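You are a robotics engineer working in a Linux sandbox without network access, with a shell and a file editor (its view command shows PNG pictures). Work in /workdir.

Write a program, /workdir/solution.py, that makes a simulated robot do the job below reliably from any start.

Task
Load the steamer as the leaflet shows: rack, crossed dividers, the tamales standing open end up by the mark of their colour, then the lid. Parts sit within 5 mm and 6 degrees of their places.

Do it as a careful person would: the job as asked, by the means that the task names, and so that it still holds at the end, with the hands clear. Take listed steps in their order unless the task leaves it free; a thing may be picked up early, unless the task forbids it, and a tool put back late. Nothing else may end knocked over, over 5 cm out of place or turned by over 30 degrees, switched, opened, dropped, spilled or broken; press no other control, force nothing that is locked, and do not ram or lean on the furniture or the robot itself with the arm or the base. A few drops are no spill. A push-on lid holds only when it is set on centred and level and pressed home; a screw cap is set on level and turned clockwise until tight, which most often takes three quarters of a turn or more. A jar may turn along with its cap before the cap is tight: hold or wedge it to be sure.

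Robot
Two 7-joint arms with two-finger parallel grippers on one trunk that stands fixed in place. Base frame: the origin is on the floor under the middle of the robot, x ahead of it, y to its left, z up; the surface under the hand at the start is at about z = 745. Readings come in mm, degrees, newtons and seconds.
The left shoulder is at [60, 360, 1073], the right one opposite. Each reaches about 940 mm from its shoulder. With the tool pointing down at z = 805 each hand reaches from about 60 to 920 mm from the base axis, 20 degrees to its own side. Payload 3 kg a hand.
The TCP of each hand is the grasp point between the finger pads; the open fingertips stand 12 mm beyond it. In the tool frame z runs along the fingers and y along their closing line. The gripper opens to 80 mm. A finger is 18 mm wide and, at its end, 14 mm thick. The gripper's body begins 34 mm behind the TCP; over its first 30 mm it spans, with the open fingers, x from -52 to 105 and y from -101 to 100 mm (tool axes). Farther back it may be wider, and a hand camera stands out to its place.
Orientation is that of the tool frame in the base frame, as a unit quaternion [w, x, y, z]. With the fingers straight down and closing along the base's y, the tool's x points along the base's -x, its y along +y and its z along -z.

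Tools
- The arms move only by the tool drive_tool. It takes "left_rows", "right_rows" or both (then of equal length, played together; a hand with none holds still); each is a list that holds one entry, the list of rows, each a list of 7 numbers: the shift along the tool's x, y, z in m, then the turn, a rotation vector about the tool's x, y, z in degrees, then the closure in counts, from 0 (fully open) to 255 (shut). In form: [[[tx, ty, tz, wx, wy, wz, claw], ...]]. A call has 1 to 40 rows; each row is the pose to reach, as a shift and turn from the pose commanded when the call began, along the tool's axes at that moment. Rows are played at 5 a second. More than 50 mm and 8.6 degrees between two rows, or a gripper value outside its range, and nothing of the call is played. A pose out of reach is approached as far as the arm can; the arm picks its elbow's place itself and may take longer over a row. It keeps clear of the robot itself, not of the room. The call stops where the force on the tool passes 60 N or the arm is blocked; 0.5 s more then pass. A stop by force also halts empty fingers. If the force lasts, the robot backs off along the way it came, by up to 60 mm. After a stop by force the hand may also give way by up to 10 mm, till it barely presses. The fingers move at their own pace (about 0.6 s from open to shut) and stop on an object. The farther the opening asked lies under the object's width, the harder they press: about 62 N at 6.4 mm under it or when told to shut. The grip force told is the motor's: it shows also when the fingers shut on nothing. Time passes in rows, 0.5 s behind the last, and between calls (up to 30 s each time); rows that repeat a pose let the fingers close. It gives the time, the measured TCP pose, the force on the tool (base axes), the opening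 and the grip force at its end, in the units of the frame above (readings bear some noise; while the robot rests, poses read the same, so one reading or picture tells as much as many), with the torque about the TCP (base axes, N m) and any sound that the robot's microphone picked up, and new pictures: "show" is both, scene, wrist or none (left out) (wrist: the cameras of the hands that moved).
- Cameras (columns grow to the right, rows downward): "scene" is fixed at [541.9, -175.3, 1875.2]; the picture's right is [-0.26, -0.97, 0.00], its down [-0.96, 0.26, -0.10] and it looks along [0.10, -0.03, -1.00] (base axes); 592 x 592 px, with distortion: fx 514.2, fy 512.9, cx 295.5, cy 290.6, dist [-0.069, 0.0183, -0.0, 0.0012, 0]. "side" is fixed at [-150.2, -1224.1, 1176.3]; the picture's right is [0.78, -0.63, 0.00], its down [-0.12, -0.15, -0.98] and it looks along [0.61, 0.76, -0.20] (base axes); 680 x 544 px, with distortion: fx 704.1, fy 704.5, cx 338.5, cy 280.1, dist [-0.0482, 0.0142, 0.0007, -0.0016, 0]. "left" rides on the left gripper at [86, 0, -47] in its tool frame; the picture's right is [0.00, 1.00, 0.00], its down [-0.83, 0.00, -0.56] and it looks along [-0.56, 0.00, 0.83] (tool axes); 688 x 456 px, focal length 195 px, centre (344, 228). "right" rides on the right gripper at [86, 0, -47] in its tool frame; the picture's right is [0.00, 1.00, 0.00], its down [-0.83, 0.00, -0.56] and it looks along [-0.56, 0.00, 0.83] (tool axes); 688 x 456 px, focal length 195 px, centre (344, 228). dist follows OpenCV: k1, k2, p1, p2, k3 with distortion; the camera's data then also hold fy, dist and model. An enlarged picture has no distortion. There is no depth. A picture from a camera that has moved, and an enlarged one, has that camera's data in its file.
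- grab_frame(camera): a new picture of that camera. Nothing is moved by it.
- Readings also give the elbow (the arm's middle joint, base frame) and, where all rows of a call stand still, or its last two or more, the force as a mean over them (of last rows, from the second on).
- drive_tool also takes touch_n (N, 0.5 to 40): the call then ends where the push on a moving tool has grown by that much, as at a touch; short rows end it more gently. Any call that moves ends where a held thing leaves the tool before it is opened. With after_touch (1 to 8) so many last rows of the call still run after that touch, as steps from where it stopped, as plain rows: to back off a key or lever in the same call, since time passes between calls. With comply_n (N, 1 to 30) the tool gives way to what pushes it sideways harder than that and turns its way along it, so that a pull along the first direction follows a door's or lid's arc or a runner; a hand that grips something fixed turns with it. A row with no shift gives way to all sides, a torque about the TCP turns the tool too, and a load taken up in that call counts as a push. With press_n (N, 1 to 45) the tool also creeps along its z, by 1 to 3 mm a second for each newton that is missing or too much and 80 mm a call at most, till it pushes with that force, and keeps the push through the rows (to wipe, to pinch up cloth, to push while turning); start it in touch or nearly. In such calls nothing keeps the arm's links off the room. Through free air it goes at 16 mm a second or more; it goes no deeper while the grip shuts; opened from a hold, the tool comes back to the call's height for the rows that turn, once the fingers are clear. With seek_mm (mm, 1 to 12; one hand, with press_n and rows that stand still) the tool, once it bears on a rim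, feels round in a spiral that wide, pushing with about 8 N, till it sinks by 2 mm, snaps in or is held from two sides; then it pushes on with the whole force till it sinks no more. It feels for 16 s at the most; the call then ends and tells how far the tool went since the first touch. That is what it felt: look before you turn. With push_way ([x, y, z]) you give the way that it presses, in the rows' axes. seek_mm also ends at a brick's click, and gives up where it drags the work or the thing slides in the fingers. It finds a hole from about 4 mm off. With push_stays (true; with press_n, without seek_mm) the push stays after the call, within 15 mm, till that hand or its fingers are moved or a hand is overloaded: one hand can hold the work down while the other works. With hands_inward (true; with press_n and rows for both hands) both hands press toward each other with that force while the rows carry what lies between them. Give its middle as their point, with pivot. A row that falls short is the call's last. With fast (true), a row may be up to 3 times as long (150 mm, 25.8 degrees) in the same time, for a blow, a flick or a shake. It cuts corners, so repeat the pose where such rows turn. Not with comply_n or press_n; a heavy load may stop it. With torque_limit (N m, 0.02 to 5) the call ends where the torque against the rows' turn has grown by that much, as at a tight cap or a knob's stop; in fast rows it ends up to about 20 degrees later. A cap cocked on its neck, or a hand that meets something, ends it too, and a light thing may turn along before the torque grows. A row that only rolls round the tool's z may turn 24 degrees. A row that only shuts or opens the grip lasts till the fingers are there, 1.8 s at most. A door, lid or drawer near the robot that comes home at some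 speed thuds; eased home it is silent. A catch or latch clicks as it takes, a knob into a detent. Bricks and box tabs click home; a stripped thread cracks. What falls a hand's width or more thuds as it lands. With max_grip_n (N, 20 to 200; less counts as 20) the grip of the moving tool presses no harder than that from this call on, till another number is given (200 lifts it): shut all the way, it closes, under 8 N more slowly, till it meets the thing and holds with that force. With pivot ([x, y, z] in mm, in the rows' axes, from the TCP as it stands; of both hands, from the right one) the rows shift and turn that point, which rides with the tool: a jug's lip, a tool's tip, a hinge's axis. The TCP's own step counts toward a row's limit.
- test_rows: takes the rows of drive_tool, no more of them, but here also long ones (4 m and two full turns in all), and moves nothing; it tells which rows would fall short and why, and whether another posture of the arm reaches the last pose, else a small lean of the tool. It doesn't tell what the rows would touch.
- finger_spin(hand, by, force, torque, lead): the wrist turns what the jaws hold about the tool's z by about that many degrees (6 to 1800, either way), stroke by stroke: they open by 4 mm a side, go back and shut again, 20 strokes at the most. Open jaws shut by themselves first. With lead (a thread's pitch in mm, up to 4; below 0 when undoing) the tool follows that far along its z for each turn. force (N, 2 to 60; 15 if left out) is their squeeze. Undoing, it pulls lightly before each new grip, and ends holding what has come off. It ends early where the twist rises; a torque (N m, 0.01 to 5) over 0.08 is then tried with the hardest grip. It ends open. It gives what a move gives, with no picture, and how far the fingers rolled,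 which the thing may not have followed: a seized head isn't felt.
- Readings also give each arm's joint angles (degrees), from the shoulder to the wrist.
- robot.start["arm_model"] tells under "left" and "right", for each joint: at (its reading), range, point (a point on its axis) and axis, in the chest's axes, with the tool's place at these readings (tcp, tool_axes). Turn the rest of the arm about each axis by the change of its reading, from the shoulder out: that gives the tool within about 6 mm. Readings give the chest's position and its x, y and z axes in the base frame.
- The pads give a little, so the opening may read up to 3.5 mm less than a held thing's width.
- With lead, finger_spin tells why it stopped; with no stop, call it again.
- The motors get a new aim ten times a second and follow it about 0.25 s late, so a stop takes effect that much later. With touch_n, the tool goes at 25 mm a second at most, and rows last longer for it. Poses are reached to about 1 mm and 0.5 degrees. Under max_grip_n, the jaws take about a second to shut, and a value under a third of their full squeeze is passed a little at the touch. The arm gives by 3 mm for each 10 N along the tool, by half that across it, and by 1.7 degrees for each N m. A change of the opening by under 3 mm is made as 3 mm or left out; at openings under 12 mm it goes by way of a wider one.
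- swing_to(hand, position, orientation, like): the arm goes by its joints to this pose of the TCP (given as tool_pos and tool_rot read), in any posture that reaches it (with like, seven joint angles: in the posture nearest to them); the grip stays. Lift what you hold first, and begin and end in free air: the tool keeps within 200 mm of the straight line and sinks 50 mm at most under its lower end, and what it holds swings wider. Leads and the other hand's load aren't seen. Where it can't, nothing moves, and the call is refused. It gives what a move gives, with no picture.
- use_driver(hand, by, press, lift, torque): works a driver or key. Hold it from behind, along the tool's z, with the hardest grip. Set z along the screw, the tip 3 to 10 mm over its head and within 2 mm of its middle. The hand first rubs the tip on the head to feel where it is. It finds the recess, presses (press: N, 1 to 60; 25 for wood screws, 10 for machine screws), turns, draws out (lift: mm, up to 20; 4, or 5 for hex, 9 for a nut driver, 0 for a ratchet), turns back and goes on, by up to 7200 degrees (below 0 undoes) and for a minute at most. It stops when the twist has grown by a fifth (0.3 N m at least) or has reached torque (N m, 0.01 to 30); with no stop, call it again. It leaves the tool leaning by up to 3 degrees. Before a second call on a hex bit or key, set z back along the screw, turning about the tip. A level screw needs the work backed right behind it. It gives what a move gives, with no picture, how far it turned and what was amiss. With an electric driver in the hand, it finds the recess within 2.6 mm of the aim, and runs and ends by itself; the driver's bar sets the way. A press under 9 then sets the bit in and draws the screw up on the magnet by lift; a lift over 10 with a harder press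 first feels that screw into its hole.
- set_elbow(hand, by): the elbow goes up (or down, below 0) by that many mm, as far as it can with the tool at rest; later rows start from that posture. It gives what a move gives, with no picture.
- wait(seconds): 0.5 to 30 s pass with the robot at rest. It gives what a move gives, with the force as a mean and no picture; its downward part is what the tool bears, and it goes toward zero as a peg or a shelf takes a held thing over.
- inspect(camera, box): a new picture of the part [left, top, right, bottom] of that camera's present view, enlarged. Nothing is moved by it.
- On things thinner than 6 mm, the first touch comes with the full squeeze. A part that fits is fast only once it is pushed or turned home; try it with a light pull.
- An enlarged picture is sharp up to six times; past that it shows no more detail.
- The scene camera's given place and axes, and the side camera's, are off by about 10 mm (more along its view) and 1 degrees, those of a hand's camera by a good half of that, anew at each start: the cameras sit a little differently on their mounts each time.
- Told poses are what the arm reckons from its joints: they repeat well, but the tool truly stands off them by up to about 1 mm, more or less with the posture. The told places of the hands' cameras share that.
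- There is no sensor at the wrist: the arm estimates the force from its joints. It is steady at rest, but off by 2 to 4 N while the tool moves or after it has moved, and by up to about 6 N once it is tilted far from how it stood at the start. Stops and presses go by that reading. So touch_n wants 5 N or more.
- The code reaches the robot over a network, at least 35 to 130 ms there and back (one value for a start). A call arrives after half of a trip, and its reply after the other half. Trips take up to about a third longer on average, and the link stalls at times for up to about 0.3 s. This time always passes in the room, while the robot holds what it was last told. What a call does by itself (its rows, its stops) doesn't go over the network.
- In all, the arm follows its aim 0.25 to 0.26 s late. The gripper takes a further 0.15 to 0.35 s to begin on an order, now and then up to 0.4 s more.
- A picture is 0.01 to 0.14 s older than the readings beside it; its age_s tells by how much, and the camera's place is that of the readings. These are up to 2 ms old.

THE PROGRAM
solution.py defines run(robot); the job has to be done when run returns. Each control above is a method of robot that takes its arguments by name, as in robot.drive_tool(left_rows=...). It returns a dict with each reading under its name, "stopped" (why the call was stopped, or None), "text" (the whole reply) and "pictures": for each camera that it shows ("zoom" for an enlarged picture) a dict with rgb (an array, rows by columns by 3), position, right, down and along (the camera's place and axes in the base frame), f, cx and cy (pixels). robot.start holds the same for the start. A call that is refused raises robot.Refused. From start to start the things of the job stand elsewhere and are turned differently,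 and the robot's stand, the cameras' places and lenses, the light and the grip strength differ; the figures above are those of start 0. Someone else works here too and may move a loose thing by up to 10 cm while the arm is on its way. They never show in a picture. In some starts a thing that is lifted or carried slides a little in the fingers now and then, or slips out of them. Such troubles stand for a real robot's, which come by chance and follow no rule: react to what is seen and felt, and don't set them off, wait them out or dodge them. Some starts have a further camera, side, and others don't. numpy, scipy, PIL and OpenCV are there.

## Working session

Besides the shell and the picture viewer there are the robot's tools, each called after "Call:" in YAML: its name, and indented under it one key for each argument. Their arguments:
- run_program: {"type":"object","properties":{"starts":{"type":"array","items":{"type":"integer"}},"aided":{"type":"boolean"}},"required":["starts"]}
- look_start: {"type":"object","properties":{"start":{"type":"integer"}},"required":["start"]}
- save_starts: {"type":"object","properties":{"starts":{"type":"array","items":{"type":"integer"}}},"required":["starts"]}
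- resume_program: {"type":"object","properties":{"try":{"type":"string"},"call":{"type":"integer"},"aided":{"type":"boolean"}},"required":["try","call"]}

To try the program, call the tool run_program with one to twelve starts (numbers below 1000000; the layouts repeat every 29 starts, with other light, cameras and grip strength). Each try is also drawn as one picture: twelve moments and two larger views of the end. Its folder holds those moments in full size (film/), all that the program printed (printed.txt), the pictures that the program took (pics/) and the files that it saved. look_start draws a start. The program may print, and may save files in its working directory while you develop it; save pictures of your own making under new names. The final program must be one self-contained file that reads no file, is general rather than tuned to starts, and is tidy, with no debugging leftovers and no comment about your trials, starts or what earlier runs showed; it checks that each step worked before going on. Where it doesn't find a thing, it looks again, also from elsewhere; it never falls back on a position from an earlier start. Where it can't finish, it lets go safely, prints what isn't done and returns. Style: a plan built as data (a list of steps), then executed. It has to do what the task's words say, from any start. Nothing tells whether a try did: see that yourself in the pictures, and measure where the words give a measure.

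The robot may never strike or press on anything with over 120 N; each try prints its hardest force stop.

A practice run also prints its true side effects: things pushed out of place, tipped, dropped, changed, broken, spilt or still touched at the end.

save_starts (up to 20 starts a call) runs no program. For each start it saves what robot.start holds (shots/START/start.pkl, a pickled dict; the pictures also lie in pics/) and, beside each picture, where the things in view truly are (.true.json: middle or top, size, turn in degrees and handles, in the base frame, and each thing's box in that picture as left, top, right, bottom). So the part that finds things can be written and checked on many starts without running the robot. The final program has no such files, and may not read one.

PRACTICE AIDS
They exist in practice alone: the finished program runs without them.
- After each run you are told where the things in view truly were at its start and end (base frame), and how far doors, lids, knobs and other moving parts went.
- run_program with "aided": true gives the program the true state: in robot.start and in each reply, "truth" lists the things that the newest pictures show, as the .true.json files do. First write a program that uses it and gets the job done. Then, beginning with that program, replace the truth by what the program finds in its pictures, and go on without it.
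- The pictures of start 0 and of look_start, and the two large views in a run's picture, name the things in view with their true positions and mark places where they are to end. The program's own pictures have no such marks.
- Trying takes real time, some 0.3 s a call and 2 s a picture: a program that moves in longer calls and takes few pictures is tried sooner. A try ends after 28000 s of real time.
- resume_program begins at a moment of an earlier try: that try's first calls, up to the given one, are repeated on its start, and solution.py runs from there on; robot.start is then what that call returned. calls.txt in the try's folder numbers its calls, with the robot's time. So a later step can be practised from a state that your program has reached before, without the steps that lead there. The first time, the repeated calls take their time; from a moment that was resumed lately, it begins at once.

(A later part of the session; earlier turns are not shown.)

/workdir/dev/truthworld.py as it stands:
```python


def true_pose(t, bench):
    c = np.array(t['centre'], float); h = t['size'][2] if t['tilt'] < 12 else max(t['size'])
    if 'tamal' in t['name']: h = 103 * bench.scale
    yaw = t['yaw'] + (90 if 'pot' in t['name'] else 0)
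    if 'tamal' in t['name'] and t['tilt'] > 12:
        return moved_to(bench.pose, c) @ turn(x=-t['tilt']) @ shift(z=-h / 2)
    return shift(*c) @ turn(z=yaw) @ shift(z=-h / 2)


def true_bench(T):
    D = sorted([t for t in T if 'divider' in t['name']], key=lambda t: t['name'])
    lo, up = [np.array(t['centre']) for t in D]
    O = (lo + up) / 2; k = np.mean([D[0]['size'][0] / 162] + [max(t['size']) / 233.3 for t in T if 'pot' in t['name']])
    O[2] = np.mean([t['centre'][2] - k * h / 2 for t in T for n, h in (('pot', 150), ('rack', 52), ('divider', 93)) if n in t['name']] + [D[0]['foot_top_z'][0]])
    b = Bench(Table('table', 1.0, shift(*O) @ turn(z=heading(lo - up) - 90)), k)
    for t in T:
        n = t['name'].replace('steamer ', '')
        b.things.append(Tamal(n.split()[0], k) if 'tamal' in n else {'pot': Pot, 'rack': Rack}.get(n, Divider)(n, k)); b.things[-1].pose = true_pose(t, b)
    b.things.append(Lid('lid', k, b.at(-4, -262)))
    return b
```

Call:
run_program:
  starts: [4089,4090,4091,4092,4093,4094]

```text
start 4089: the program ran to its end; ended at 1086 s after 780 calls; force stops 0; side effects: none; picture: runs/071_start4089/film.png
truly, at the start (base frame, mm): steamer pot middle [795.0, -249.0, 829.0], turned -93.0 degrees; steamer rack middle [844.0, -35.0, 781.0], turned 1.0 degrees; lower divider middle [838.0, -134.0, 801.0], turned -3.0 degrees; upper divider middle [826.0, -399.0, 801.0], turned -3.0 degrees; green tamal middle [656.0, -655.0, 797.0], turned 2.0 degrees; green tamal middle [585.0, -436.0, 797.0], turned 61.0 degrees; green tamal middle [714.0, -18.0, 806.0], turned -93.0 degrees; red tamal middle [692.0, -507.0, 806.0], turned -93.0 degrees; red tamal middle [711.0, -85.0, 806.0], turned -93.0 degrees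; red tamal middle [652.0, 52.0, 806.0], turned -93.0 degrees; pink tamal middle [695.0, -440.0, 806.0], turned -93.0 degrees; pink tamal middle [717.0, 49.0, 806.0], turned -93.0 degrees; pink tamal middle [649.0, -15.0, 806.0], turned -93.0 degrees; yellow tamal middle [689.0, -574.0, 806.0], turned -93.0 degrees; yellow tamal middle [626.0, -504.0, 806.0], turned -93.0 degrees; yellow tamal middle [645.0, -82.0, 806.0], turned -93.0 degrees
truly, at the end (base frame, mm): steamer pot middle [697.0, -259.0, 829.0], turned -91.0 degrees; steamer rack middle [698.0, -258.0, 785.0], turned -9.0 degrees; lower divider middle [696.0, -259.0, 831.0], turned 89.0 degrees; upper divider middle [697.0, -259.0, 831.0], turned -1.0 degrees; green tamal middle [716.0, -320.0, 836.0], turned 112.0 degrees; green tamal middle [721.0, -284.0, 836.0], turned 39.0 degrees; green tamal middle [757.0, -281.0, 836.0], turned -125.0 degrees; red tamal middle [720.0, -198.0, 836.0], turned -24.0 degrees; red tamal middle [724.0, -233.0, 836.0], turned 73.0 degrees; red tamal middle [758.0, -238.0, 836.0], turned 84.0 degrees; pink tamal middle [640.0, -238.0, 836.0], turned -65.0 degrees; pink tamal middle [671.0, -232.0, 836.0], turned 108.0 degrees; pink tamal middle [678.0, -200.0, 836.0], turned 177.0 degrees; yellow tamal middle [637.0, -277.0, 836.0], turned -56.0 degrees; yellow tamal middle [675.0, -317.0, 836.0], turned -36.0 degrees; yellow tamal middle [671.0, -284.0, 836.0], turned 54.0 degrees
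The steamer is loaded.

start 4090: the program ran to its end; ended at 1679 s after 1136 calls; force stops 0; side effects: none; picture: runs/071_start4090/film.png
truly, at the start (base frame, mm): steamer pot middle [741.0, -203.0, 832.0], turned 88.0 degrees; steamer rack middle [887.0, 56.0, 783.0], turned -95.0 degrees; lower divider middle [871.0, -67.0, 803.0], turned -5.0 degrees; upper divider middle [848.0, -333.0, 803.0], turned -5.0 degrees; green tamal middle [664.0, -525.0, 808.0], turned 92.0 degrees; green tamal middle [649.0, -362.0, 808.0], turned -95.0 degrees; green tamal middle [752.0, 55.0, 808.0], turned -95.0 degrees; red tamal middle [709.0, -435.0, 808.0], turned -95.0 degrees; red tamal middle [746.0, -12.0, 808.0], turned -95.0 degrees; red tamal middle [692.0, 129.0, 808.0], turned -95.0 degrees; pink tamal middle [715.0, -368.0, 808.0], turned -95.0 degrees; pink tamal middle [764.0, 219.0, 784.0], turned -66.0 degrees; pink tamal middle [686.0, 61.0, 808.0], turned -95.0 degrees; yellow tamal middle [715.0, -586.0, 799.0], turned -64.0 degrees; yellow tamal middle [643.0, -430.0, 808.0], turned -95.0 degrees; yellow tamal middle [680.0, -6.0, 808.0], turned -95.0 degrees
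truly, at the end (base frame, mm): steamer pot middle [721.0, -217.0, 832.0], turned 89.0 degrees; steamer rack middle [720.0, -218.0, 786.0], turned -96.0 degrees; lower divider middle [722.0, -218.0, 833.0], turned 89.0 degrees; upper divider middle [722.0, -217.0, 833.0], turned -2.0 degrees; green tamal middle [663.0, -198.0, 838.0], turned -153.0 degrees; green tamal middle [701.0, -155.0, 838.0], turned -17.0 degrees; green tamal middle [698.0, -189.0, 838.0], turned -77.0 degrees; red tamal middle [700.0, -278.0, 838.0], turned 174.0 degrees; red tamal middle [661.0, -234.0, 838.0], turned -145.0 degrees; red tamal middle [696.0, -243.0, 838.0], turned 174.0 degrees; pink tamal middle [737.0, -276.0, 838.0], turned -75.0 degrees; pink tamal middle [747.0, -245.0, 838.0], turned 95.0 degrees; pink tamal middle [783.0, -239.0, 838.0], turned 61.0 degrees; yellow tamal middle [746.0, -190.0, 838.0], turned 94.0 degrees; yellow tamal middle [783.0, -196.0, 838.0], turned 124.0 degrees; yellow tamal middle [741.0, -157.0, 838.0], turned -96.0 degrees
stand each pink tamal by its mark: the pink tamal has shifted in the fingers
stand each pink tamal by its mark: the pink tamal has moved
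stand each pink tamal by its mark: the left hand met something
The steamer is loaded.

start 4091: the program ran to its end; ended at 1225 s after 904 calls; force stops 0; side effects: none; picture: runs/071_start4091/film.png
truly, at the start (base frame, mm): steamer pot middle [769.0, -107.0, 832.0], turned -83.0 degrees; steamer rack middle [827.0, 164.0, 782.0], turned -89.0 degrees; lower divider middle [825.0, 37.0, 803.0], turned 1.0 degrees; upper divider middle [832.0, -238.0, 803.0], turned 1.0 degrees; green tamal middle [679.0, -477.0, 808.0], turned -169.0 degrees; green tamal middle [632.0, -291.0, 808.0], turned -89.0 degrees; green tamal middle [689.0, 148.0, 808.0], turned -89.0 degrees; red tamal middle [702.0, -359.0, 808.0], turned -89.0 degrees; red tamal middle [691.0, 78.0, 808.0], turned -89.0 degrees; red tamal middle [619.0, 215.0, 808.0], turned -89.0 degrees; pink tamal middle [700.0, -289.0, 808.0], turned -89.0 degrees; pink tamal middle [671.0, 252.0, 808.0], turned -101.0 degrees; pink tamal middle [621.0, 146.0, 808.0], turned -89.0 degrees; yellow tamal middle [704.0, -429.0, 808.0], turned -89.0 degrees; yellow tamal middle [634.0, -361.0, 808.0], turned -89.0 degrees; yellow tamal middle [623.0, 76.0, 808.0], turned -89.0 degrees
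truly, at the end (base frame, mm): steamer pot middle [689.0, -106.0, 832.0], turned -84.0 degrees; steamer rack middle [690.0, -106.0, 786.0], turned -178.0 degrees; lower divider middle [688.0, -107.0, 834.0], turned -84.0 degrees; upper divider middle [688.0, -107.0, 834.0], turned 6.0 degrees; green tamal middle [752.0, -118.0, 839.0], turned -179.0 degrees; green tamal middle [713.0, -161.0, 839.0], turned 178.0 degrees; green tamal middle [721.0, -128.0, 839.0], turned 117.0 degrees; red tamal middle [704.0, -42.0, 839.0], turned -1.0 degrees; red tamal middle [749.0, -77.0, 839.0], turned 71.0 degrees; red tamal middle [714.0, -76.0, 839.0], turned -135.0 degrees; pink tamal middle [662.0, -50.0, 839.0], turned -104.0 degrees; pink tamal middle [659.0, -83.0, 839.0], turned -124.0 degrees; pink tamal middle [625.0, -91.0, 839.0], turned 49.0 degrees; yellow tamal middle [675.0, -168.0, 839.0], turned -42.0 degrees; yellow tamal middle [664.0, -136.0, 839.0], turned 40.0 degrees; yellow tamal middle [631.0, -131.0, 839.0], turned -45.0 degrees
cross it with the upper divider: the upper divider has shifted in the fingers
The steamer is loaded.

start 4092: the program ran to its end; ended at 1095 s after 802 calls; force stops 0; side effects: none; picture: runs/071_start4092/film.png
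truly, at the start (base frame, mm): steamer pot middle [720.0, -81.0, 840.0], turned -94.0 degrees; steamer rack middle [826.0, 174.0, 790.0], turned -91.0 degrees; lower divider middle [819.0, 48.0, 811.0], turned -1.0 degrees; upper divider middle [815.0, -225.0, 811.0], turned -1.0 degrees; green tamal middle [612.0, -408.0, 816.0], turned -91.0 degrees; green tamal middle [614.0, -270.0, 816.0], turned -91.0 degrees; green tamal middle [688.0, 163.0, 816.0], turned -91.0 degrees; red tamal middle [681.0, -340.0, 816.0], turned -91.0 degrees; red tamal middle [687.0, 94.0, 816.0], turned -91.0 degrees; red tamal middle [622.0, 233.0, 816.0], turned -91.0 degrees; pink tamal middle [682.0, -271.0, 816.0], turned -91.0 degrees; pink tamal middle [724.0, 310.0, 806.0], turned 142.0 degrees; pink tamal middle [621.0, 164.0, 816.0], turned -91.0 degrees; yellow tamal middle [706.0, -441.0, 816.0], turned -84.0 degrees; yellow tamal middle [613.0, -339.0, 816.0], turned -91.0 degrees; yellow tamal middle [620.0, 95.0, 816.0], turned -91.0 degrees
truly, at the end (base frame, mm): steamer pot middle [682.0, -85.0, 840.0], turned -94.0 degrees; steamer rack middle [682.0, -86.0, 794.0], turned -72.0 degrees; lower divider middle [682.0, -85.0, 842.0], turned -94.0 degrees; upper divider middle [681.0, -85.0, 842.0], turned 177.0 degrees; green tamal middle [743.0, -110.0, 847.0], turned -163.0 degrees; green tamal middle [699.0, -149.0, 847.0], turned -104.0 degrees; green tamal middle [706.0, -109.0, 847.0], turned 106.0 degrees; red tamal middle [707.0, -22.0, 847.0], turned -38.0 degrees; red tamal middle [745.0, -68.0, 847.0], turned 57.0 degrees; red tamal middle [709.0, -63.0, 847.0], turned -45.0 degrees; pink tamal middle [619.0, -59.0, 847.0], turned 24.0 degrees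; pink tamal middle [660.0, -54.0, 847.0], turned 98.0 degrees; pink tamal middle [664.0, -21.0, 847.0], turned 178.0 degrees; yellow tamal middle [657.0, -111.0, 847.0], turned 93.0 degrees; yellow tamal middle [623.0, -101.0, 847.0], turned -60.0 degrees; yellow tamal middle [657.0, -147.0, 847.0], turned 174.0 degrees
put on the lid: the lid has slipped out
The steamer is loaded.

start 4093: the program ran to its end; ended at 1074 s after 774 calls; force stops 0; side effects: none; picture: runs/071_start4093/film.png
truly, at the start (base frame, mm): steamer pot middle [747.0, -142.0, 837.0], turned -98.0 degrees; steamer rack middle [870.0, 124.0, 789.0], turned -96.0 degrees; lower divider middle [852.0, 3.0, 809.0], turned -6.0 degrees; upper divider middle [824.0, -259.0, 809.0], turned -6.0 degrees; green tamal middle [633.0, -504.0, 805.0], turned -59.0 degrees; green tamal middle [627.0, -284.0, 814.0], turned -96.0 degrees; green tamal middle [737.0, 127.0, 814.0], turned -96.0 degrees; red tamal middle [684.0, -357.0, 814.0], turned -96.0 degrees; red tamal middle [730.0, 60.0, 814.0], turned -96.0 degrees; red tamal middle [679.0, 200.0, 814.0], turned -96.0 degrees; pink tamal middle [692.0, -291.0, 814.0], turned -96.0 degrees; pink tamal middle [770.0, 272.0, 805.0], turned 112.0 degrees; pink tamal middle [672.0, 134.0, 814.0], turned -96.0 degrees; yellow tamal middle [727.0, -516.0, 805.0], turned -156.0 degrees; yellow tamal middle [620.0, -350.0, 814.0], turned -96.0 degrees; yellow tamal middle [665.0, 67.0, 814.0], turned -96.0 degrees
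truly, at the end (base frame, mm): steamer pot middle [703.0, -130.0, 837.0], turned -99.0 degrees; steamer rack middle [704.0, -129.0, 793.0], turned -108.0 degrees; lower divider middle [704.0, -130.0, 839.0], turned -99.0 degrees; upper divider middle [704.0, -130.0, 839.0], turned 171.0 degrees; green tamal middle [760.0, -159.0, 844.0], turned -99.0 degrees; green tamal middle [713.0, -192.0, 844.0], turned -95.0 degrees; green tamal middle [726.0, -160.0, 844.0], turned 75.0 degrees; red tamal middle [734.0, -74.0, 844.0], turned -36.0 degrees; red tamal middle [767.0, -121.0, 844.0], turned 63.0 degrees; red tamal middle [735.0, -109.0, 844.0], turned -176.0 degrees; pink tamal middle [695.0, -65.0, 844.0], turned 64.0 degrees; pink tamal middle [686.0, -97.0, 844.0], turned 72.0 degrees; pink tamal middle [648.0, -100.0, 844.0], turned 34.0 degrees; yellow tamal middle [670.0, -150.0, 844.0], turned 45.0 degrees; yellow tamal middle [641.0, -137.0, 844.0], turned -96.0 degrees; yellow tamal middle [677.0, -183.0, 844.0], turned -74.0 degrees
The steamer is loaded.

start 4094: the program ran to its end; ended at 1220 s after 822 calls; force stops 0; side effects: none; picture: runs/071_start4094/film.png
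truly, at the start (base frame, mm): steamer pot middle [796.0, -179.0, 837.0], turned -96.0 degrees; steamer rack middle [897.0, 72.0, 788.0], turned -96.0 degrees; lower divider middle [880.0, -51.0, 809.0], turned -6.0 degrees; upper divider middle [854.0, -318.0, 809.0], turned -6.0 degrees; green tamal middle [638.0, -526.0, 814.0], turned -162.0 degrees; green tamal middle [653.0, -346.0, 814.0], turned -96.0 degrees; green tamal middle [761.0, 73.0, 814.0], turned -96.0 degrees; red tamal middle [712.0, -420.0, 814.0], turned -96.0 degrees; red tamal middle [754.0, 5.0, 814.0], turned -96.0 degrees; red tamal middle [702.0, 147.0, 814.0], turned -96.0 degrees; pink tamal middle [719.0, -352.0, 814.0], turned -96.0 degrees; pink tamal middle [829.0, 217.0, 804.0], turned 116.0 degrees; pink tamal middle [695.0, 79.0, 814.0], turned -96.0 degrees; yellow tamal middle [706.0, -488.0, 814.0], turned -96.0 degrees; yellow tamal middle [647.0, -414.0, 814.0], turned -96.0 degrees; yellow tamal middle [688.0, 12.0, 814.0], turned -96.0 degrees
truly, at the end (base frame, mm): steamer pot middle [725.0, -189.0, 837.0], turned -95.0 degrees; steamer rack middle [726.0, -189.0, 792.0], turned -102.0 degrees; lower divider middle [726.0, -190.0, 839.0], turned 85.0 degrees; upper divider middle [725.0, -189.0, 839.0], turned 175.0 degrees; green tamal middle [784.0, -216.0, 844.0], turned -87.0 degrees; green tamal middle [739.0, -247.0, 844.0], turned 140.0 degrees; green tamal middle [751.0, -217.0, 844.0], turned -92.0 degrees; red tamal middle [752.0, -130.0, 844.0], turned -41.0 degrees; red tamal middle [790.0, -173.0, 844.0], turned 69.0 degrees; red tamal middle [756.0, -170.0, 844.0], turned -20.0 degrees; pink tamal middle [667.0, -164.0, 844.0], turned -170.0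 degrees; pink tamal middle [700.0, -161.0, 844.0], turned 70.0 degrees; pink tamal middle [712.0, -128.0, 844.0], turned 20.0 degrees; yellow tamal middle [665.0, -204.0, 844.0], turned -81.0 degrees; yellow tamal middle [698.0, -214.0, 844.0], turned 50.0 degrees; yellow tamal middle [699.0, -249.0, 844.0], turned 179.0 degrees
cross it with the upper divider: the upper divider has shifted in the fingers
stand each pink tamal by its mark: the pink tamal has shifted in the fingers
stand each pink tamal by its mark: the pink tamal has shifted in the fingers
stand each pink tamal by its mark: the pink tamal has shifted in the fingers
The steamer is loaded.
```

```bash
cd /workdir; ls runs | tail -12; ls runs/071_start4089 runs/071_start4089/film; wc -l solution.py; for r in runs/071_*; do echo == $r; tail -5 $r/printed.txt; done
```

```text
068_start288
068_start304
069_start273
069_start275
070_start273
070_start275
071_start4089
071_start4090
071_start4091
071_start4092
071_start4093
071_start4094
runs/071_start4089:
calls.txt
film
film.png
pics
printed.txt
solution.py

runs/071_start4089/film:
00_0s.png
01_36s.png
02_90s.png
03_138s.png
04_196s.png
05_250s.png
06_364s.png
07_449s.png
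08_619s.png
09_856s.png
10_951s.png
11_1086s.png
1856 solution.py
== runs/071_start4089
The steamer is loaded.
== runs/071_start4090
stand each pink tamal by its mark: the pink tamal has shifted in the fingers
stand each pink tamal by its mark: the pink tamal has moved
stand each pink tamal by its mark: the left hand met something
The steamer is loaded.
== runs/071_start4091
cross it with the upper divider: the upper divider has shifted in the fingers
The steamer is loaded.
== runs/071_start4092
put on the lid: the lid has slipped out
The steamer is loaded.
== runs/071_start4093
The steamer is loaded.
== runs/071_start4094
cross it with the upper divider: the upper divider has shifted in the fingers
stand each pink tamal by its mark: the pink tamal has shifted in the fingers
stand each pink tamal by its mark: the pink tamal has shifted in the fingers
stand each pink tamal by its mark: the pink tamal has shifted in the fingers
The steamer is loaded.
```

View /workdir/runs/071_start4092/film.png

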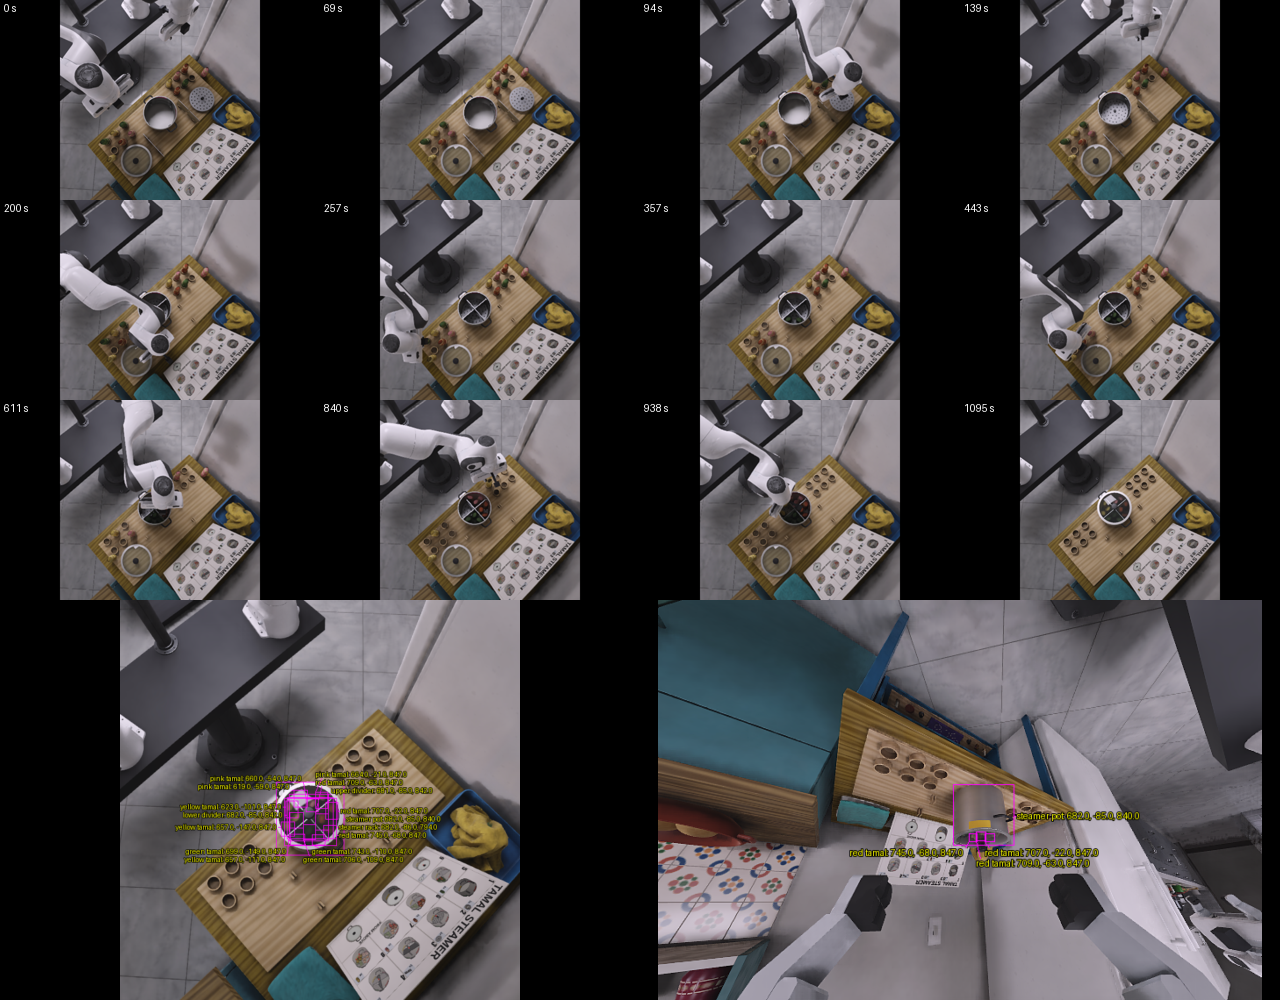

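```bash
cd /workdir; for r in runs/071_*; do echo == $r; ls $r/pics | grep png | tail -5 | tr '\n' ' '; echo; tail -8 $r/calls.txt | cut -c1-160; done; cat dev/lib.py | head -80
```

```text
== runs/071_start4089
815_zoom.png 816_zoom.png 826_zoom.png 828_zoom.png 829_zoom.png 
773 1075.9 s drive_tool
774 1076.0 s inspect
775 1077.3 s drive_tool
776 1077.4 s inspect
777 1077.5 s inspect
778 1079.0 s drive_tool
779 1083.9 s drive_tool
780 1085.6 s drive_tool
== runs/071_start4090
980_zoom.png 981_zoom.png 993_zoom.png 997_zoom.png 999_zoom.png 
1129 1668.7 s inspect
1130 1670.2 s drive_tool
1131 1670.3 s inspect
1132 1670.4 s inspect
1133 1672.2 s drive_tool
1134 1675.7 s drive_tool
1135 1676.7 s set_elbow
1136 1678.7 s drive_tool
== runs/071_start4091
946_zoom.png 947_zoom.png 953_zoom.png 955_zoom.png 956_zoom.png 
897 1216.1 s drive_tool
898 1216.2 s inspect
899 1217.5 s drive_tool
900 1217.6 s inspect
901 1217.6 s inspect
902 1219.0 s drive_tool
903 1223.6 s drive_tool
904 1224.9 s drive_tool
== runs/071_start4092
842_zoom.png 843_zoom.png 848_zoom.png 850_zoom.png 851_zoom.png 
795 1087.0 s drive_tool
796 1087.0 s inspect
797 1088.4 s drive_tool
798 1088.4 s inspect
799 1088.5 s inspect
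800 1090.3 s drive_tool
801 1093.9 s drive_tool
802 1095.0 s drive_tool
== runs/071_start4093
810_zoom.png 811_zoom.png 821_zoom.png 823_zoom.png 824_zoom.png 
767 1064.6 s drive_tool
768 1064.6 s inspect
769 1066.0 s drive_tool
770 1066.0 s inspect
771 1066.1 s inspect
772 1067.9 s drive_tool
773 1072.5 s drive_tool
774 1074.1 s drive_tool
== runs/071_start4094
863_zoom.png 864_zoom.png 871_zoom.png 873_zoom.png 874_zoom.png 
815 1209.9 s drive_tool
816 1210.0 s inspect
817 1211.3 s drive_tool
818 1211.4 s inspect
819 1211.5 s inspect
820 1213.0 s drive_tool
821 1219.0 s drive_tool
822 1220.2 s drive_tool
import glob,sys
sys.path.insert(0,'/workdir/dev')
for _f in sorted(glob.glob('/workdir/src/*.py'))+['/workdir/dev/truthworld.py']: exec(compile(open(_f).read(),_f,'exec'))
import pickle,time
np.set_printoptions(precision=2,suppress=True,linewidth=200)
def old(s,n,corr=np.eye(4)):
    p=pickle.load(open(f'/workdir/runs/011_start{s}/{n}.pkl','rb'));return View(p['cam'],p,corr)
def oldbench(s): return true_bench(pickle.load(open(f'/workdir/runs/011_start{s}/truth.pkl','rb')))
def dots(im,uv,c=(255,0,0),r=1):
    for u in np.reshape(uv,(-1,2)):
        if np.all(abs(u)<5000):
            if r: cv2.circle(im,tuple(np.round(u*16).astype(int).tolist()),int(16*r),c,-1,cv2.LINE_AA,4)
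            elif 0<=u[0]<im.shape[1]-1 and 0<=u[1]<im.shape[0]-1: im[round(u[1]),round(u[0])]=c
    return im
def sheet(name,ims,cols,w=None):
    if w: ims=[cv2.resize(i,(w,round(w*i.shape[0]/i.shape[1])),interpolation=cv2.INTER_AREA if w<i.shape[1] else cv2.INTER_CUBIC) for i in ims]
    H=max(i.shape[0] for i in ims);W=max(i.shape[1] for i in ims);o=np.zeros((H*-(-len(ims)//cols),W*cols,3),np.uint8)
    for n,i in enumerate(ims): o[n//cols*H:,n%cols*W:][:i.shape[0],:i.shape[1]]=i if i.ndim==3 else i[...,None]
    cv2.imwrite(f'/workdir/v/{name}.png',o[...,::-1])
def label(im,t): cv2.putText(im,str(t),(3,16),0,.55,(0,0,0),3);cv2.putText(im,str(t),(3,16),0,.55,(255,255,255),1);return im
def rec(run,n):
    p=pickle.load(open(f'/workdir/runs/{run}/p{n:04d}.pkl','rb'));p['rgb']=cv2.imdecode(p['png'],1);p['n']=n;return p
def recs(run):
    for f in sorted(glob.glob(f'/workdir/runs/{run}/p[0-9]*.pkl')): yield rec(run,int(f[-8:-4]))
class Cam:
    def __init__(s,name=''): s.pose=np.eye(4);s.name=name;s.cast=np.zeros(3)
    shade_at=Camera.shade_at
def cams(): return {n:Cam(n) for n in('scene','left','right')}
def view(p,C):
    v=View(C[p['cam']],p,[Hand(a[0],a[1]) for a in p.get('arms',{}).values()]);v.p=p;v.rgb=p['rgb'];return v
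def draw(v,sights,within=None,z=1):
    im=cv2.resize(v.rgb,None,fx=z,fy=z,interpolation=cv2.INTER_CUBIC)
    for t,w,e in sights:
        if w is v and len(e):
            dots(im,(v.trace(e,t.pose,t.scale)[0]+.5)*z-.5,(0,255,255))
            if within:
                px,wt=snap(t,v,e,within);dots(im,(px[norm(wt,axis=1)>0]+.5)*z-.5,(255,0,255))
    return im
def vec(P): return np.r_[place_of(P),turn_of(P)]
def calcams(run):
    C=cams()
    for k,p in pickle.load(open('/workdir/dev/cal.pkl','rb'))[run].items(): C[k].pose=p
    return C
def state(p):
    C=cams()
    for k,(a,b) in p['corr'].items(): C[k].pose,C[k].cast=a,b
    bp,k,T=p['bench'];b=Bench(Table('table',1.,bp),k)
    for n,pose,ip,st in T:
        t=Tamal(n.split()[0],k) if 'tamal' in n else {'pot':Pot,'rack':Rack,'lid':Lid}.get(n,Divider)(n,k);t.pose,t.in_pot,t.stretch=pose,ip,st;t.seated=ip is not None;b.things.append(t)
    E=Eyes.__new__(Eyes);E.bench=b;E.cameras=C;E.arms={}
    return E
def tpose(t,truth,b):
    c=[x for x in truth or [] if x['name'].endswith(t.name)]
    return c and min(c,key=lambda x:norm(x['centre']-t.middle(t.pose)))
```

```bash
cd /workdir; cat src/80_job*
```

```text
# ---------------------------------------------------------------------------
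# The job
# ---------------------------------------------------------------------------

ATTEMPTS = 6  # at each step
RACK_PLAY = 2.2  # how far off the middle the rack's post may be for the dividers to pass it
LOOKOUTS = np.array([(-210, -90, 260), (-100, -235, 250), (-270, -270, 250)])  # over the bench, right hand


class Job:
    def __init__(self, robot):
        self.robot = robot
        self.arms = {side: Arm(robot, side) for side in ("right", "left")}
        self.eyes = Eyes(robot, self.arms)
        self.bench = self.spot = None  # spot: the pot's pose for loading
        self.attempt = 0

    # -- Getting out of the way, and looking round

    def park(self, arm):
        """Hold the hand in front of its shoulder, its camera facing the middle of the bench."""
        if not arm.parked:
            place = SHOULDERS[arm.side] * [1, 1.05, 1] + [290, 0, 15]
            yaw = heading(place_of(self.bench.at(-135, 0)) - place)
            arm.travel(self.bench, tool_pose(place, 0.8 * yaw, -25))
            if not arm.held:
                arm.open_to(80)
            arm.parked = True

    def park_all(self, but=None):
        for arm in self.arms.values():
            if arm is not but:
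                self.park(arm)

    def tour(self, arm):
        """Pictures of the bench from this arm's side, taken from other places at each attempt."""
        bench, views = self.bench, []
        self.park_all(but=arm)
        for x, y, z in LOOKOUTS + ring(30 * min(self.attempt, 1), 0, 110 * self.attempt):
            poses = np.array([tool_pose(place_of(bench.at(x - back, MIRROR[arm.side] * y, z)), 0)
                              for back in range(0, 200, 15)])
            arm.travel(bench, poses[np.argmax(np.minimum(room_at(bench, arm.side, poses, 80), 2))])
            views += self.eyes.look(arm, bench, margin=150)
        return views

    def survey(self):
        eyes, views = self.eyes, []
        for arm in self.arms.values():
            back = max(arm.aim[0, 3] - 330, 0)
            arm.go(shift(-back, 0.12 * back * MIRROR[arm.side], max(1080 - arm.aim[2, 3], 0)) @ arm.aim)
        eyes.find_table()
        self.bench = eyes.bench
        for arm in self.arms.values():
            views += self.tour(arm)
            eyes.find_pads(arm)
            if len(views) == len(LOOKOUTS):
                eyes.place_table(views)
        self.park_all()
        eyes.find_all(views + eyes.look_down())

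    def withdraw(self):
        """Park the hands, letting go of all but a thing that is still carried."""
        for arm in self.arms.values():
            if arm.held and not arm.holds():
                self.bench.let_fall(arm.held)
                arm.release()
            elif not arm.held and not arm.parked:
                arm.release()
        self.park_all()

    def look_again(self):
        self.withdraw()
        views = [view for arm in self.arms.values() if not arm.held for view in self.tour(arm)]
        self.park_all()
        self.eyes.find_again(views + self.eyes.look_down())

    # -- Handling one thing

    def approach(self, arm, thing, pick, width):
        """Bring the open fingers round a thing, by what the hand's camera shows; give the hold."""
        hold, views, warily = inv(thing.pose) @ pick, [], self.attempt < 3
        self.park_all(but=arm)
        arm.rise(self.bench)
        arm.open_to(width + APPROACH_PLAY)
        arm.travel(self.bench, raised(pick, 60))
        for height in (22, 0):
            views += self.eyes.look(arm, thing)
            self.eyes.confirm(thing, views, warily)
            arm.go(raised(thing.pose @ hold, height), pace=12, touch_n=8)
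        self.eyes.confirm(thing, views + self.eyes.look(arm, thing), warily)
        arm.settle(thing.pose @ hold, touch_n=8)
        return hold

    def slide_pot(self):
        """Draw the pot by its rim to where both hands reach into it."""
        bench, pot = self.bench, self.bench.pot
        self.spot = loading_spot(bench)
        side, pick = best_slide(bench, self.spot)
        if not side or gap(pot.pose, self.spot) < SLIDE_PLAY:
            self.spot = pot.pose
            return
        arm = self.arms[side]
        self.approach(arm, pot, pick, 6)
        if not arm.grip(4):
            raise Setback("the fingers missed the pot's rim")
        way = shift(*(place_of(self.spot) - place_of(pot.pose))[:2])
        arm.go(way @ arm.aim, pace=8, touch_n=28)
        pot.pose = way @ pot.pose
        arm.release()
        self.look_in(arm, pot)
        if gap(pot.pose, self.spot) > 10:
            raise Setback("the pot did not follow")

    def look_in(self, arm, thing):
        """Rise from a thing that has been let go, and see where it has come to rest."""
        views = []
        for _ in range(2):
            arm.go(*way_up(arm.side, arm.aim, arm.aim[2, 3] + 35), pace=15)
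            views += self.eyes.look(arm, thing)
        self.eyes.measure(thing, views + self.eyes.look_across(thing), thing.sway, thing.pose)

    def take(self, thing, move):
        arm = self.arms[move.side]
        hold = self.approach(arm, thing, move.pick, move.grasp.width)
        if not arm.close_on(thing, move.grasp.width):
            raise Setback("the fingers missed the %s" % thing.name)
        way_out = thing.way_out()
        arm.held, arm.origin, thing.in_pot = thing, thing.pose, None
        x, _, z = place_of(inv(thing.pose @ hold) @ arm.pose)  # along y the fingers centre it
        arm.grasp = arm.first_grasp = move.grasp._replace(hold=hold @ shift(x, 0, z))
        arm.go(shift(*way_out) @ arm.aim, pace=10)
        return arm

    def bring(self, arm, pose):
        """Carry a held thing over a pose, see how it sits in the fingers, and lower it."""
        bench, thing = self.bench, arm.held
        around = [bench.pot] if bench.pot.is_under(pose) else []
        base = (around or [bench])[0]
        depth = max(bench.level(Pot.height + 8 if around else 40) - thing.lowest(pose), 12)
        pose = inv(base.pose) @ pose
        arm.travel(bench, raised(base.pose @ pose @ arm.grasp.hold, depth + 14))
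        for _ in range(2):
            self.eyes.measure_held(arm, *around)
            tool = base.pose @ pose @ arm.grasp.hold
            if room_at(bench, arm.side, tool[None], arm.grasp.width + RELEASE_PLAY, [thing])[0] < 0.25:
                raise Setback("the %s has shifted in the fingers" % thing.name)
            arm.settle(raised(tool, depth))
        self.lower(arm, base.pose @ pose)

    def right_divider(self):
        """Rest a divider that has swung in the fingers on the pot's rim, and grip it as at first."""
        bench, arm = self.bench, self.carrier()
        if arm and isinstance(arm.held, Divider) and lean_of(inv(arm.first_grasp.hold) @ arm.grasp.hold) > 5:
            chords = [(bench.pot.place(Seat(0, 55, Pot.height + 2, yaw)), 0.0, (0.0,)) for yaw in range(0, 360, 30)]
            pose = next_release(bench, arm, [chords])
            if pose is not None:
                arm.travel(bench, raised(pose @ arm.grasp.hold, 20))
                arm.try_go(pose @ arm.grasp.hold, pace=4, touch_n=6)
                arm.open_to(arm.grasp.width + RELEASE_PLAY)
                arm.grasp = arm.first_grasp
                arm.try_go(pose @ arm.grasp.hold, pace=4)
                arm.grip(arm.grasp.width)
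                arm.go(raised(arm.aim, 25), pace=6)

    def set_down(self, arm, choices=()):
        """Bring a held thing to the first list of targets that it can reach, or at worst back."""
        thing = arm.held
        pose = next_release(self.bench, arm, chain(choices, [[(arm.origin, 0.0, (1.0, 3.0, 6.0))]]))
        if pose is None:
            raise Setback("the %s cannot be set down" % thing.name)
        self.bring(arm, pose)
        arm.release()
        self.bench.let_fall(thing)
        if isinstance(thing, Tamal) and thing.in_pot is not None:
            self.check_pot(thing.name)
        else:
            self.look_in(arm, thing)

    def check_pot(self, *names):
        """See from above how the things of these names stand in the pot."""
        self.park_all()
        view = self.eyes.look_into_pot()
        for thing in self.bench.things:
            if thing.name in names and thing.in_pot is not None:
                self.eyes.measure(thing, [view])

    def lower(self, arm, pose):
        """Lower a held thing straight to a pose, feeling for the way in where it sticks."""
        thing = arm.held
        slack = 3 + self.attempt / 2 if self.bench.pot.is_under(pose) else 8
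        tools = np.array([pose @ shift(x, y) @ turn(z=yaw) @ arm.grasp.hold for x, y, yaw in thing.feelers])
        for index, tool in enumerate(tools):
            if index:
                arm.settle(raised(tool, arm.aim[2, 3] - tool[2, 3]), within=0.3)
            arm.try_go(tool, thing.pace, touch_n=6)
            if arm.pose[2, 3] < tool[2, 3] + slack:
                return
            arm.go(raised(arm.aim, 8))
        raise Setback("the %s does not go down" % thing.name)

    def carrier(self):
        return next((arm for arm in self.arms.values() if arm.held), None)

    def vacancies(self, name, seats):
        """The places of those seats in which no thing of that name was last seen."""
        places = [self.bench.pot.place(seat) for seat in seats]
        for thing in self.bench.named(name):
            leniently = thing.seated or self.attempt > 1
            rest = [place for place in places if thing.in_pot is None or not thing.is_at(place, leniently)]
            thing.seated, places = len(rest) < len(places), rest
        return places

    # -- The steps

    def load(self, name, *seats):
        """Fill seats in the pot with things of that name, taking them anew where needed."""
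        bench = self.bench
        for _ in range(3 + 2 * len(seats)):
            if not self.vacancies(name, seats):
                return
            in_the_way = self.attempt and name in bench.slots
            if not self.carrier() and (in_the_way or gap(bench.pot.pose, self.spot) > 15):
                self.slide_pot()
            place = self.vacancies(name, seats)[0]
            loose = [thing for thing in bench.named(name) if not thing.seated]
            askew = [thing for thing in loose if thing.in_pot is not None]
            arm = self.carrier() or self.take(*next_move(bench, askew or loose, place))
            self.set_down(arm, stages(bench, arm.held, place))
        raise Setback("the %s does not stay in its place" % name)

    def load_over_rack(self, name, seat):
        """Put in the first divider, once the rack's post is where the dividers leave room for it."""
        rack, = self.bench.named("rack")
        for _ in range(5):
            self.check_pot("rack")
            if norm(rack.in_pot[:2, 3]) < RACK_PLAY or not self.vacancies(name, [seat]):
                return self.load(name, seat)
            self.prod(rack, *self.bench.named(name), seat)
        raise Setback("the rack does not come to the middle")

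    def prod(self, rack, divider, seat):
        """Push the rack toward the pot's middle with a divider, since no finger gets at it."""
        bench, arm = self.bench, self.carrier()
        if not arm:
            onward = [(bench.pot.place(seat), 0.0, divider.falls)]
            move, = best_moves(bench, divider, [divider.pose], prodding_targets(bench), onward)
            if move.cost == np.inf:
                raise Setback("no grasp brings the divider to the rack")
            arm = self.take(divider, move)
        self.park(arm)
        pose = next_release(bench, arm, [prodding_targets(bench)])
        if pose is None:
            self.set_down(arm)
            return self.slide_pot()
        self.bring(arm, pose)
        way = (place_of(bench.pot.pose) - place_of(rack.pose)) * [1, 1, 0]
        start, face = arm.aim, divider.pose[:3, 1]
        arm.settle(shift(*way + PROD_PLAY * face * np.sign(dot(face, way))) @ start, pace=2, touch_n=10)
        arm.go(start, pace=4)

    def review(self, *loads):
        """Look over things that were put in before, and set right those that have moved."""
        self.check_pot(*(name for name, *_ in loads))
        for load in loads:
            self.load(*load)

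    # -- Working through the plan

    def do(self, step):
        """Try a step a few times, looking anew in between; tell whether it worked."""
        for self.attempt in range(ATTEMPTS):
            try:
                if self.attempt and step.action is not Job.survey:
                    self.look_again()
                    self.right_divider()
                step.action(self, *step.details)
                return True
            except (Setback, self.robot.Refused) as setback:
                print("%s: %s" % (step.words, setback))
        return False

    def leave_off(self):
        """Put a carried thing back where it was, and clear the hands."""
        self.withdraw()
        arm = self.carrier()
        if arm:
            with suppress(Setback):
                self.set_down(arm)
            if arm.held:
                pick = arm.origin @ arm.first_grasp.hold
                arm.travel(self.bench, raised(pick, 65))
                arm.try_go(pick, pace=3, touch_n=6)
                arm.release()
            self.park(arm)


Step = namedtuple("Step", "words action details", defaults=[()])

QUARTERS = [(colour + " tamal", *(Seat(x, y, Pot.shelf, mark - 45) for x, y in Pot.quarter))
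            for colour, mark in Pot.marks.items()]

PLAN = [
    Step("find the things", Job.survey),
    Step("slide the pot within reach", Job.slide_pot),
    Step("put in the rack", Job.load, ("rack", Pot.seats["rack"])),
    Step("put in the lower divider", Job.load_over_rack, ("lower divider", Pot.seats["lower divider"])),
    Step("cross it with the upper divider", Job.load, ("upper divider", Pot.seats["upper divider"])),
    *(Step("stand each %s by its mark" % quarter[0], Job.load, quarter) for quarter in QUARTERS),
    Step("see that all tamales stand", Job.review, QUARTERS),
    Step("put on the lid", Job.load, ("lid", Pot.seats["lid"])),
    Step("clear the hands", Job.withdraw),
]


def run(robot):
    job = Job(robot)
    for index, step in enumerate(PLAN):
        if not job.do(step):
            print("Not done: " + "; ".join(rest.words for rest in PLAN[index:]))
            if job.bench:
                with suppress(Setback, robot.Refused):
                    job.leave_off()
            return
    print("The steamer is loaded.")
```

```bash
cd /workdir; cat > dev/ends.py <<'E'
import sys,glob,cv2,numpy as np,os,re
name=sys.argv[1];rows=[]
for r in sys.argv[2:]:
    fs=sorted(glob.glob(r+'/pics/*.png'),key=lambda f:int(os.path.basename(f).split('_')[0]))[-3:]
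    ims=[cv2.imread(f) for f in fs]
    out=[]
    for im in ims:
        s=min(400/im.shape[1],300/im.shape[0]);im=cv2.resize(im,None,fx=s,fy=s,interpolation=cv2.INTER_AREA)
        o=np.zeros((300,400,3),np.uint8);o[:im.shape[0],:im.shape[1]]=im[:300,:400];out.append(o)
    row=np.hstack(out[1:]);cv2.putText(row,r[-4:],(3,18),0,.6,(0,255,255),2);rows.append(row)
if len(rows)%2: rows.append(0*rows[0])
cv2.imwrite(f'/workdir/v/{name}.png',np.vstack([np.hstack(rows[i:i+2]) for i in range(0,len(rows),2)]))
E
python3 dev/ends.py f1 runs/071_*
```

```text
(no output)
```

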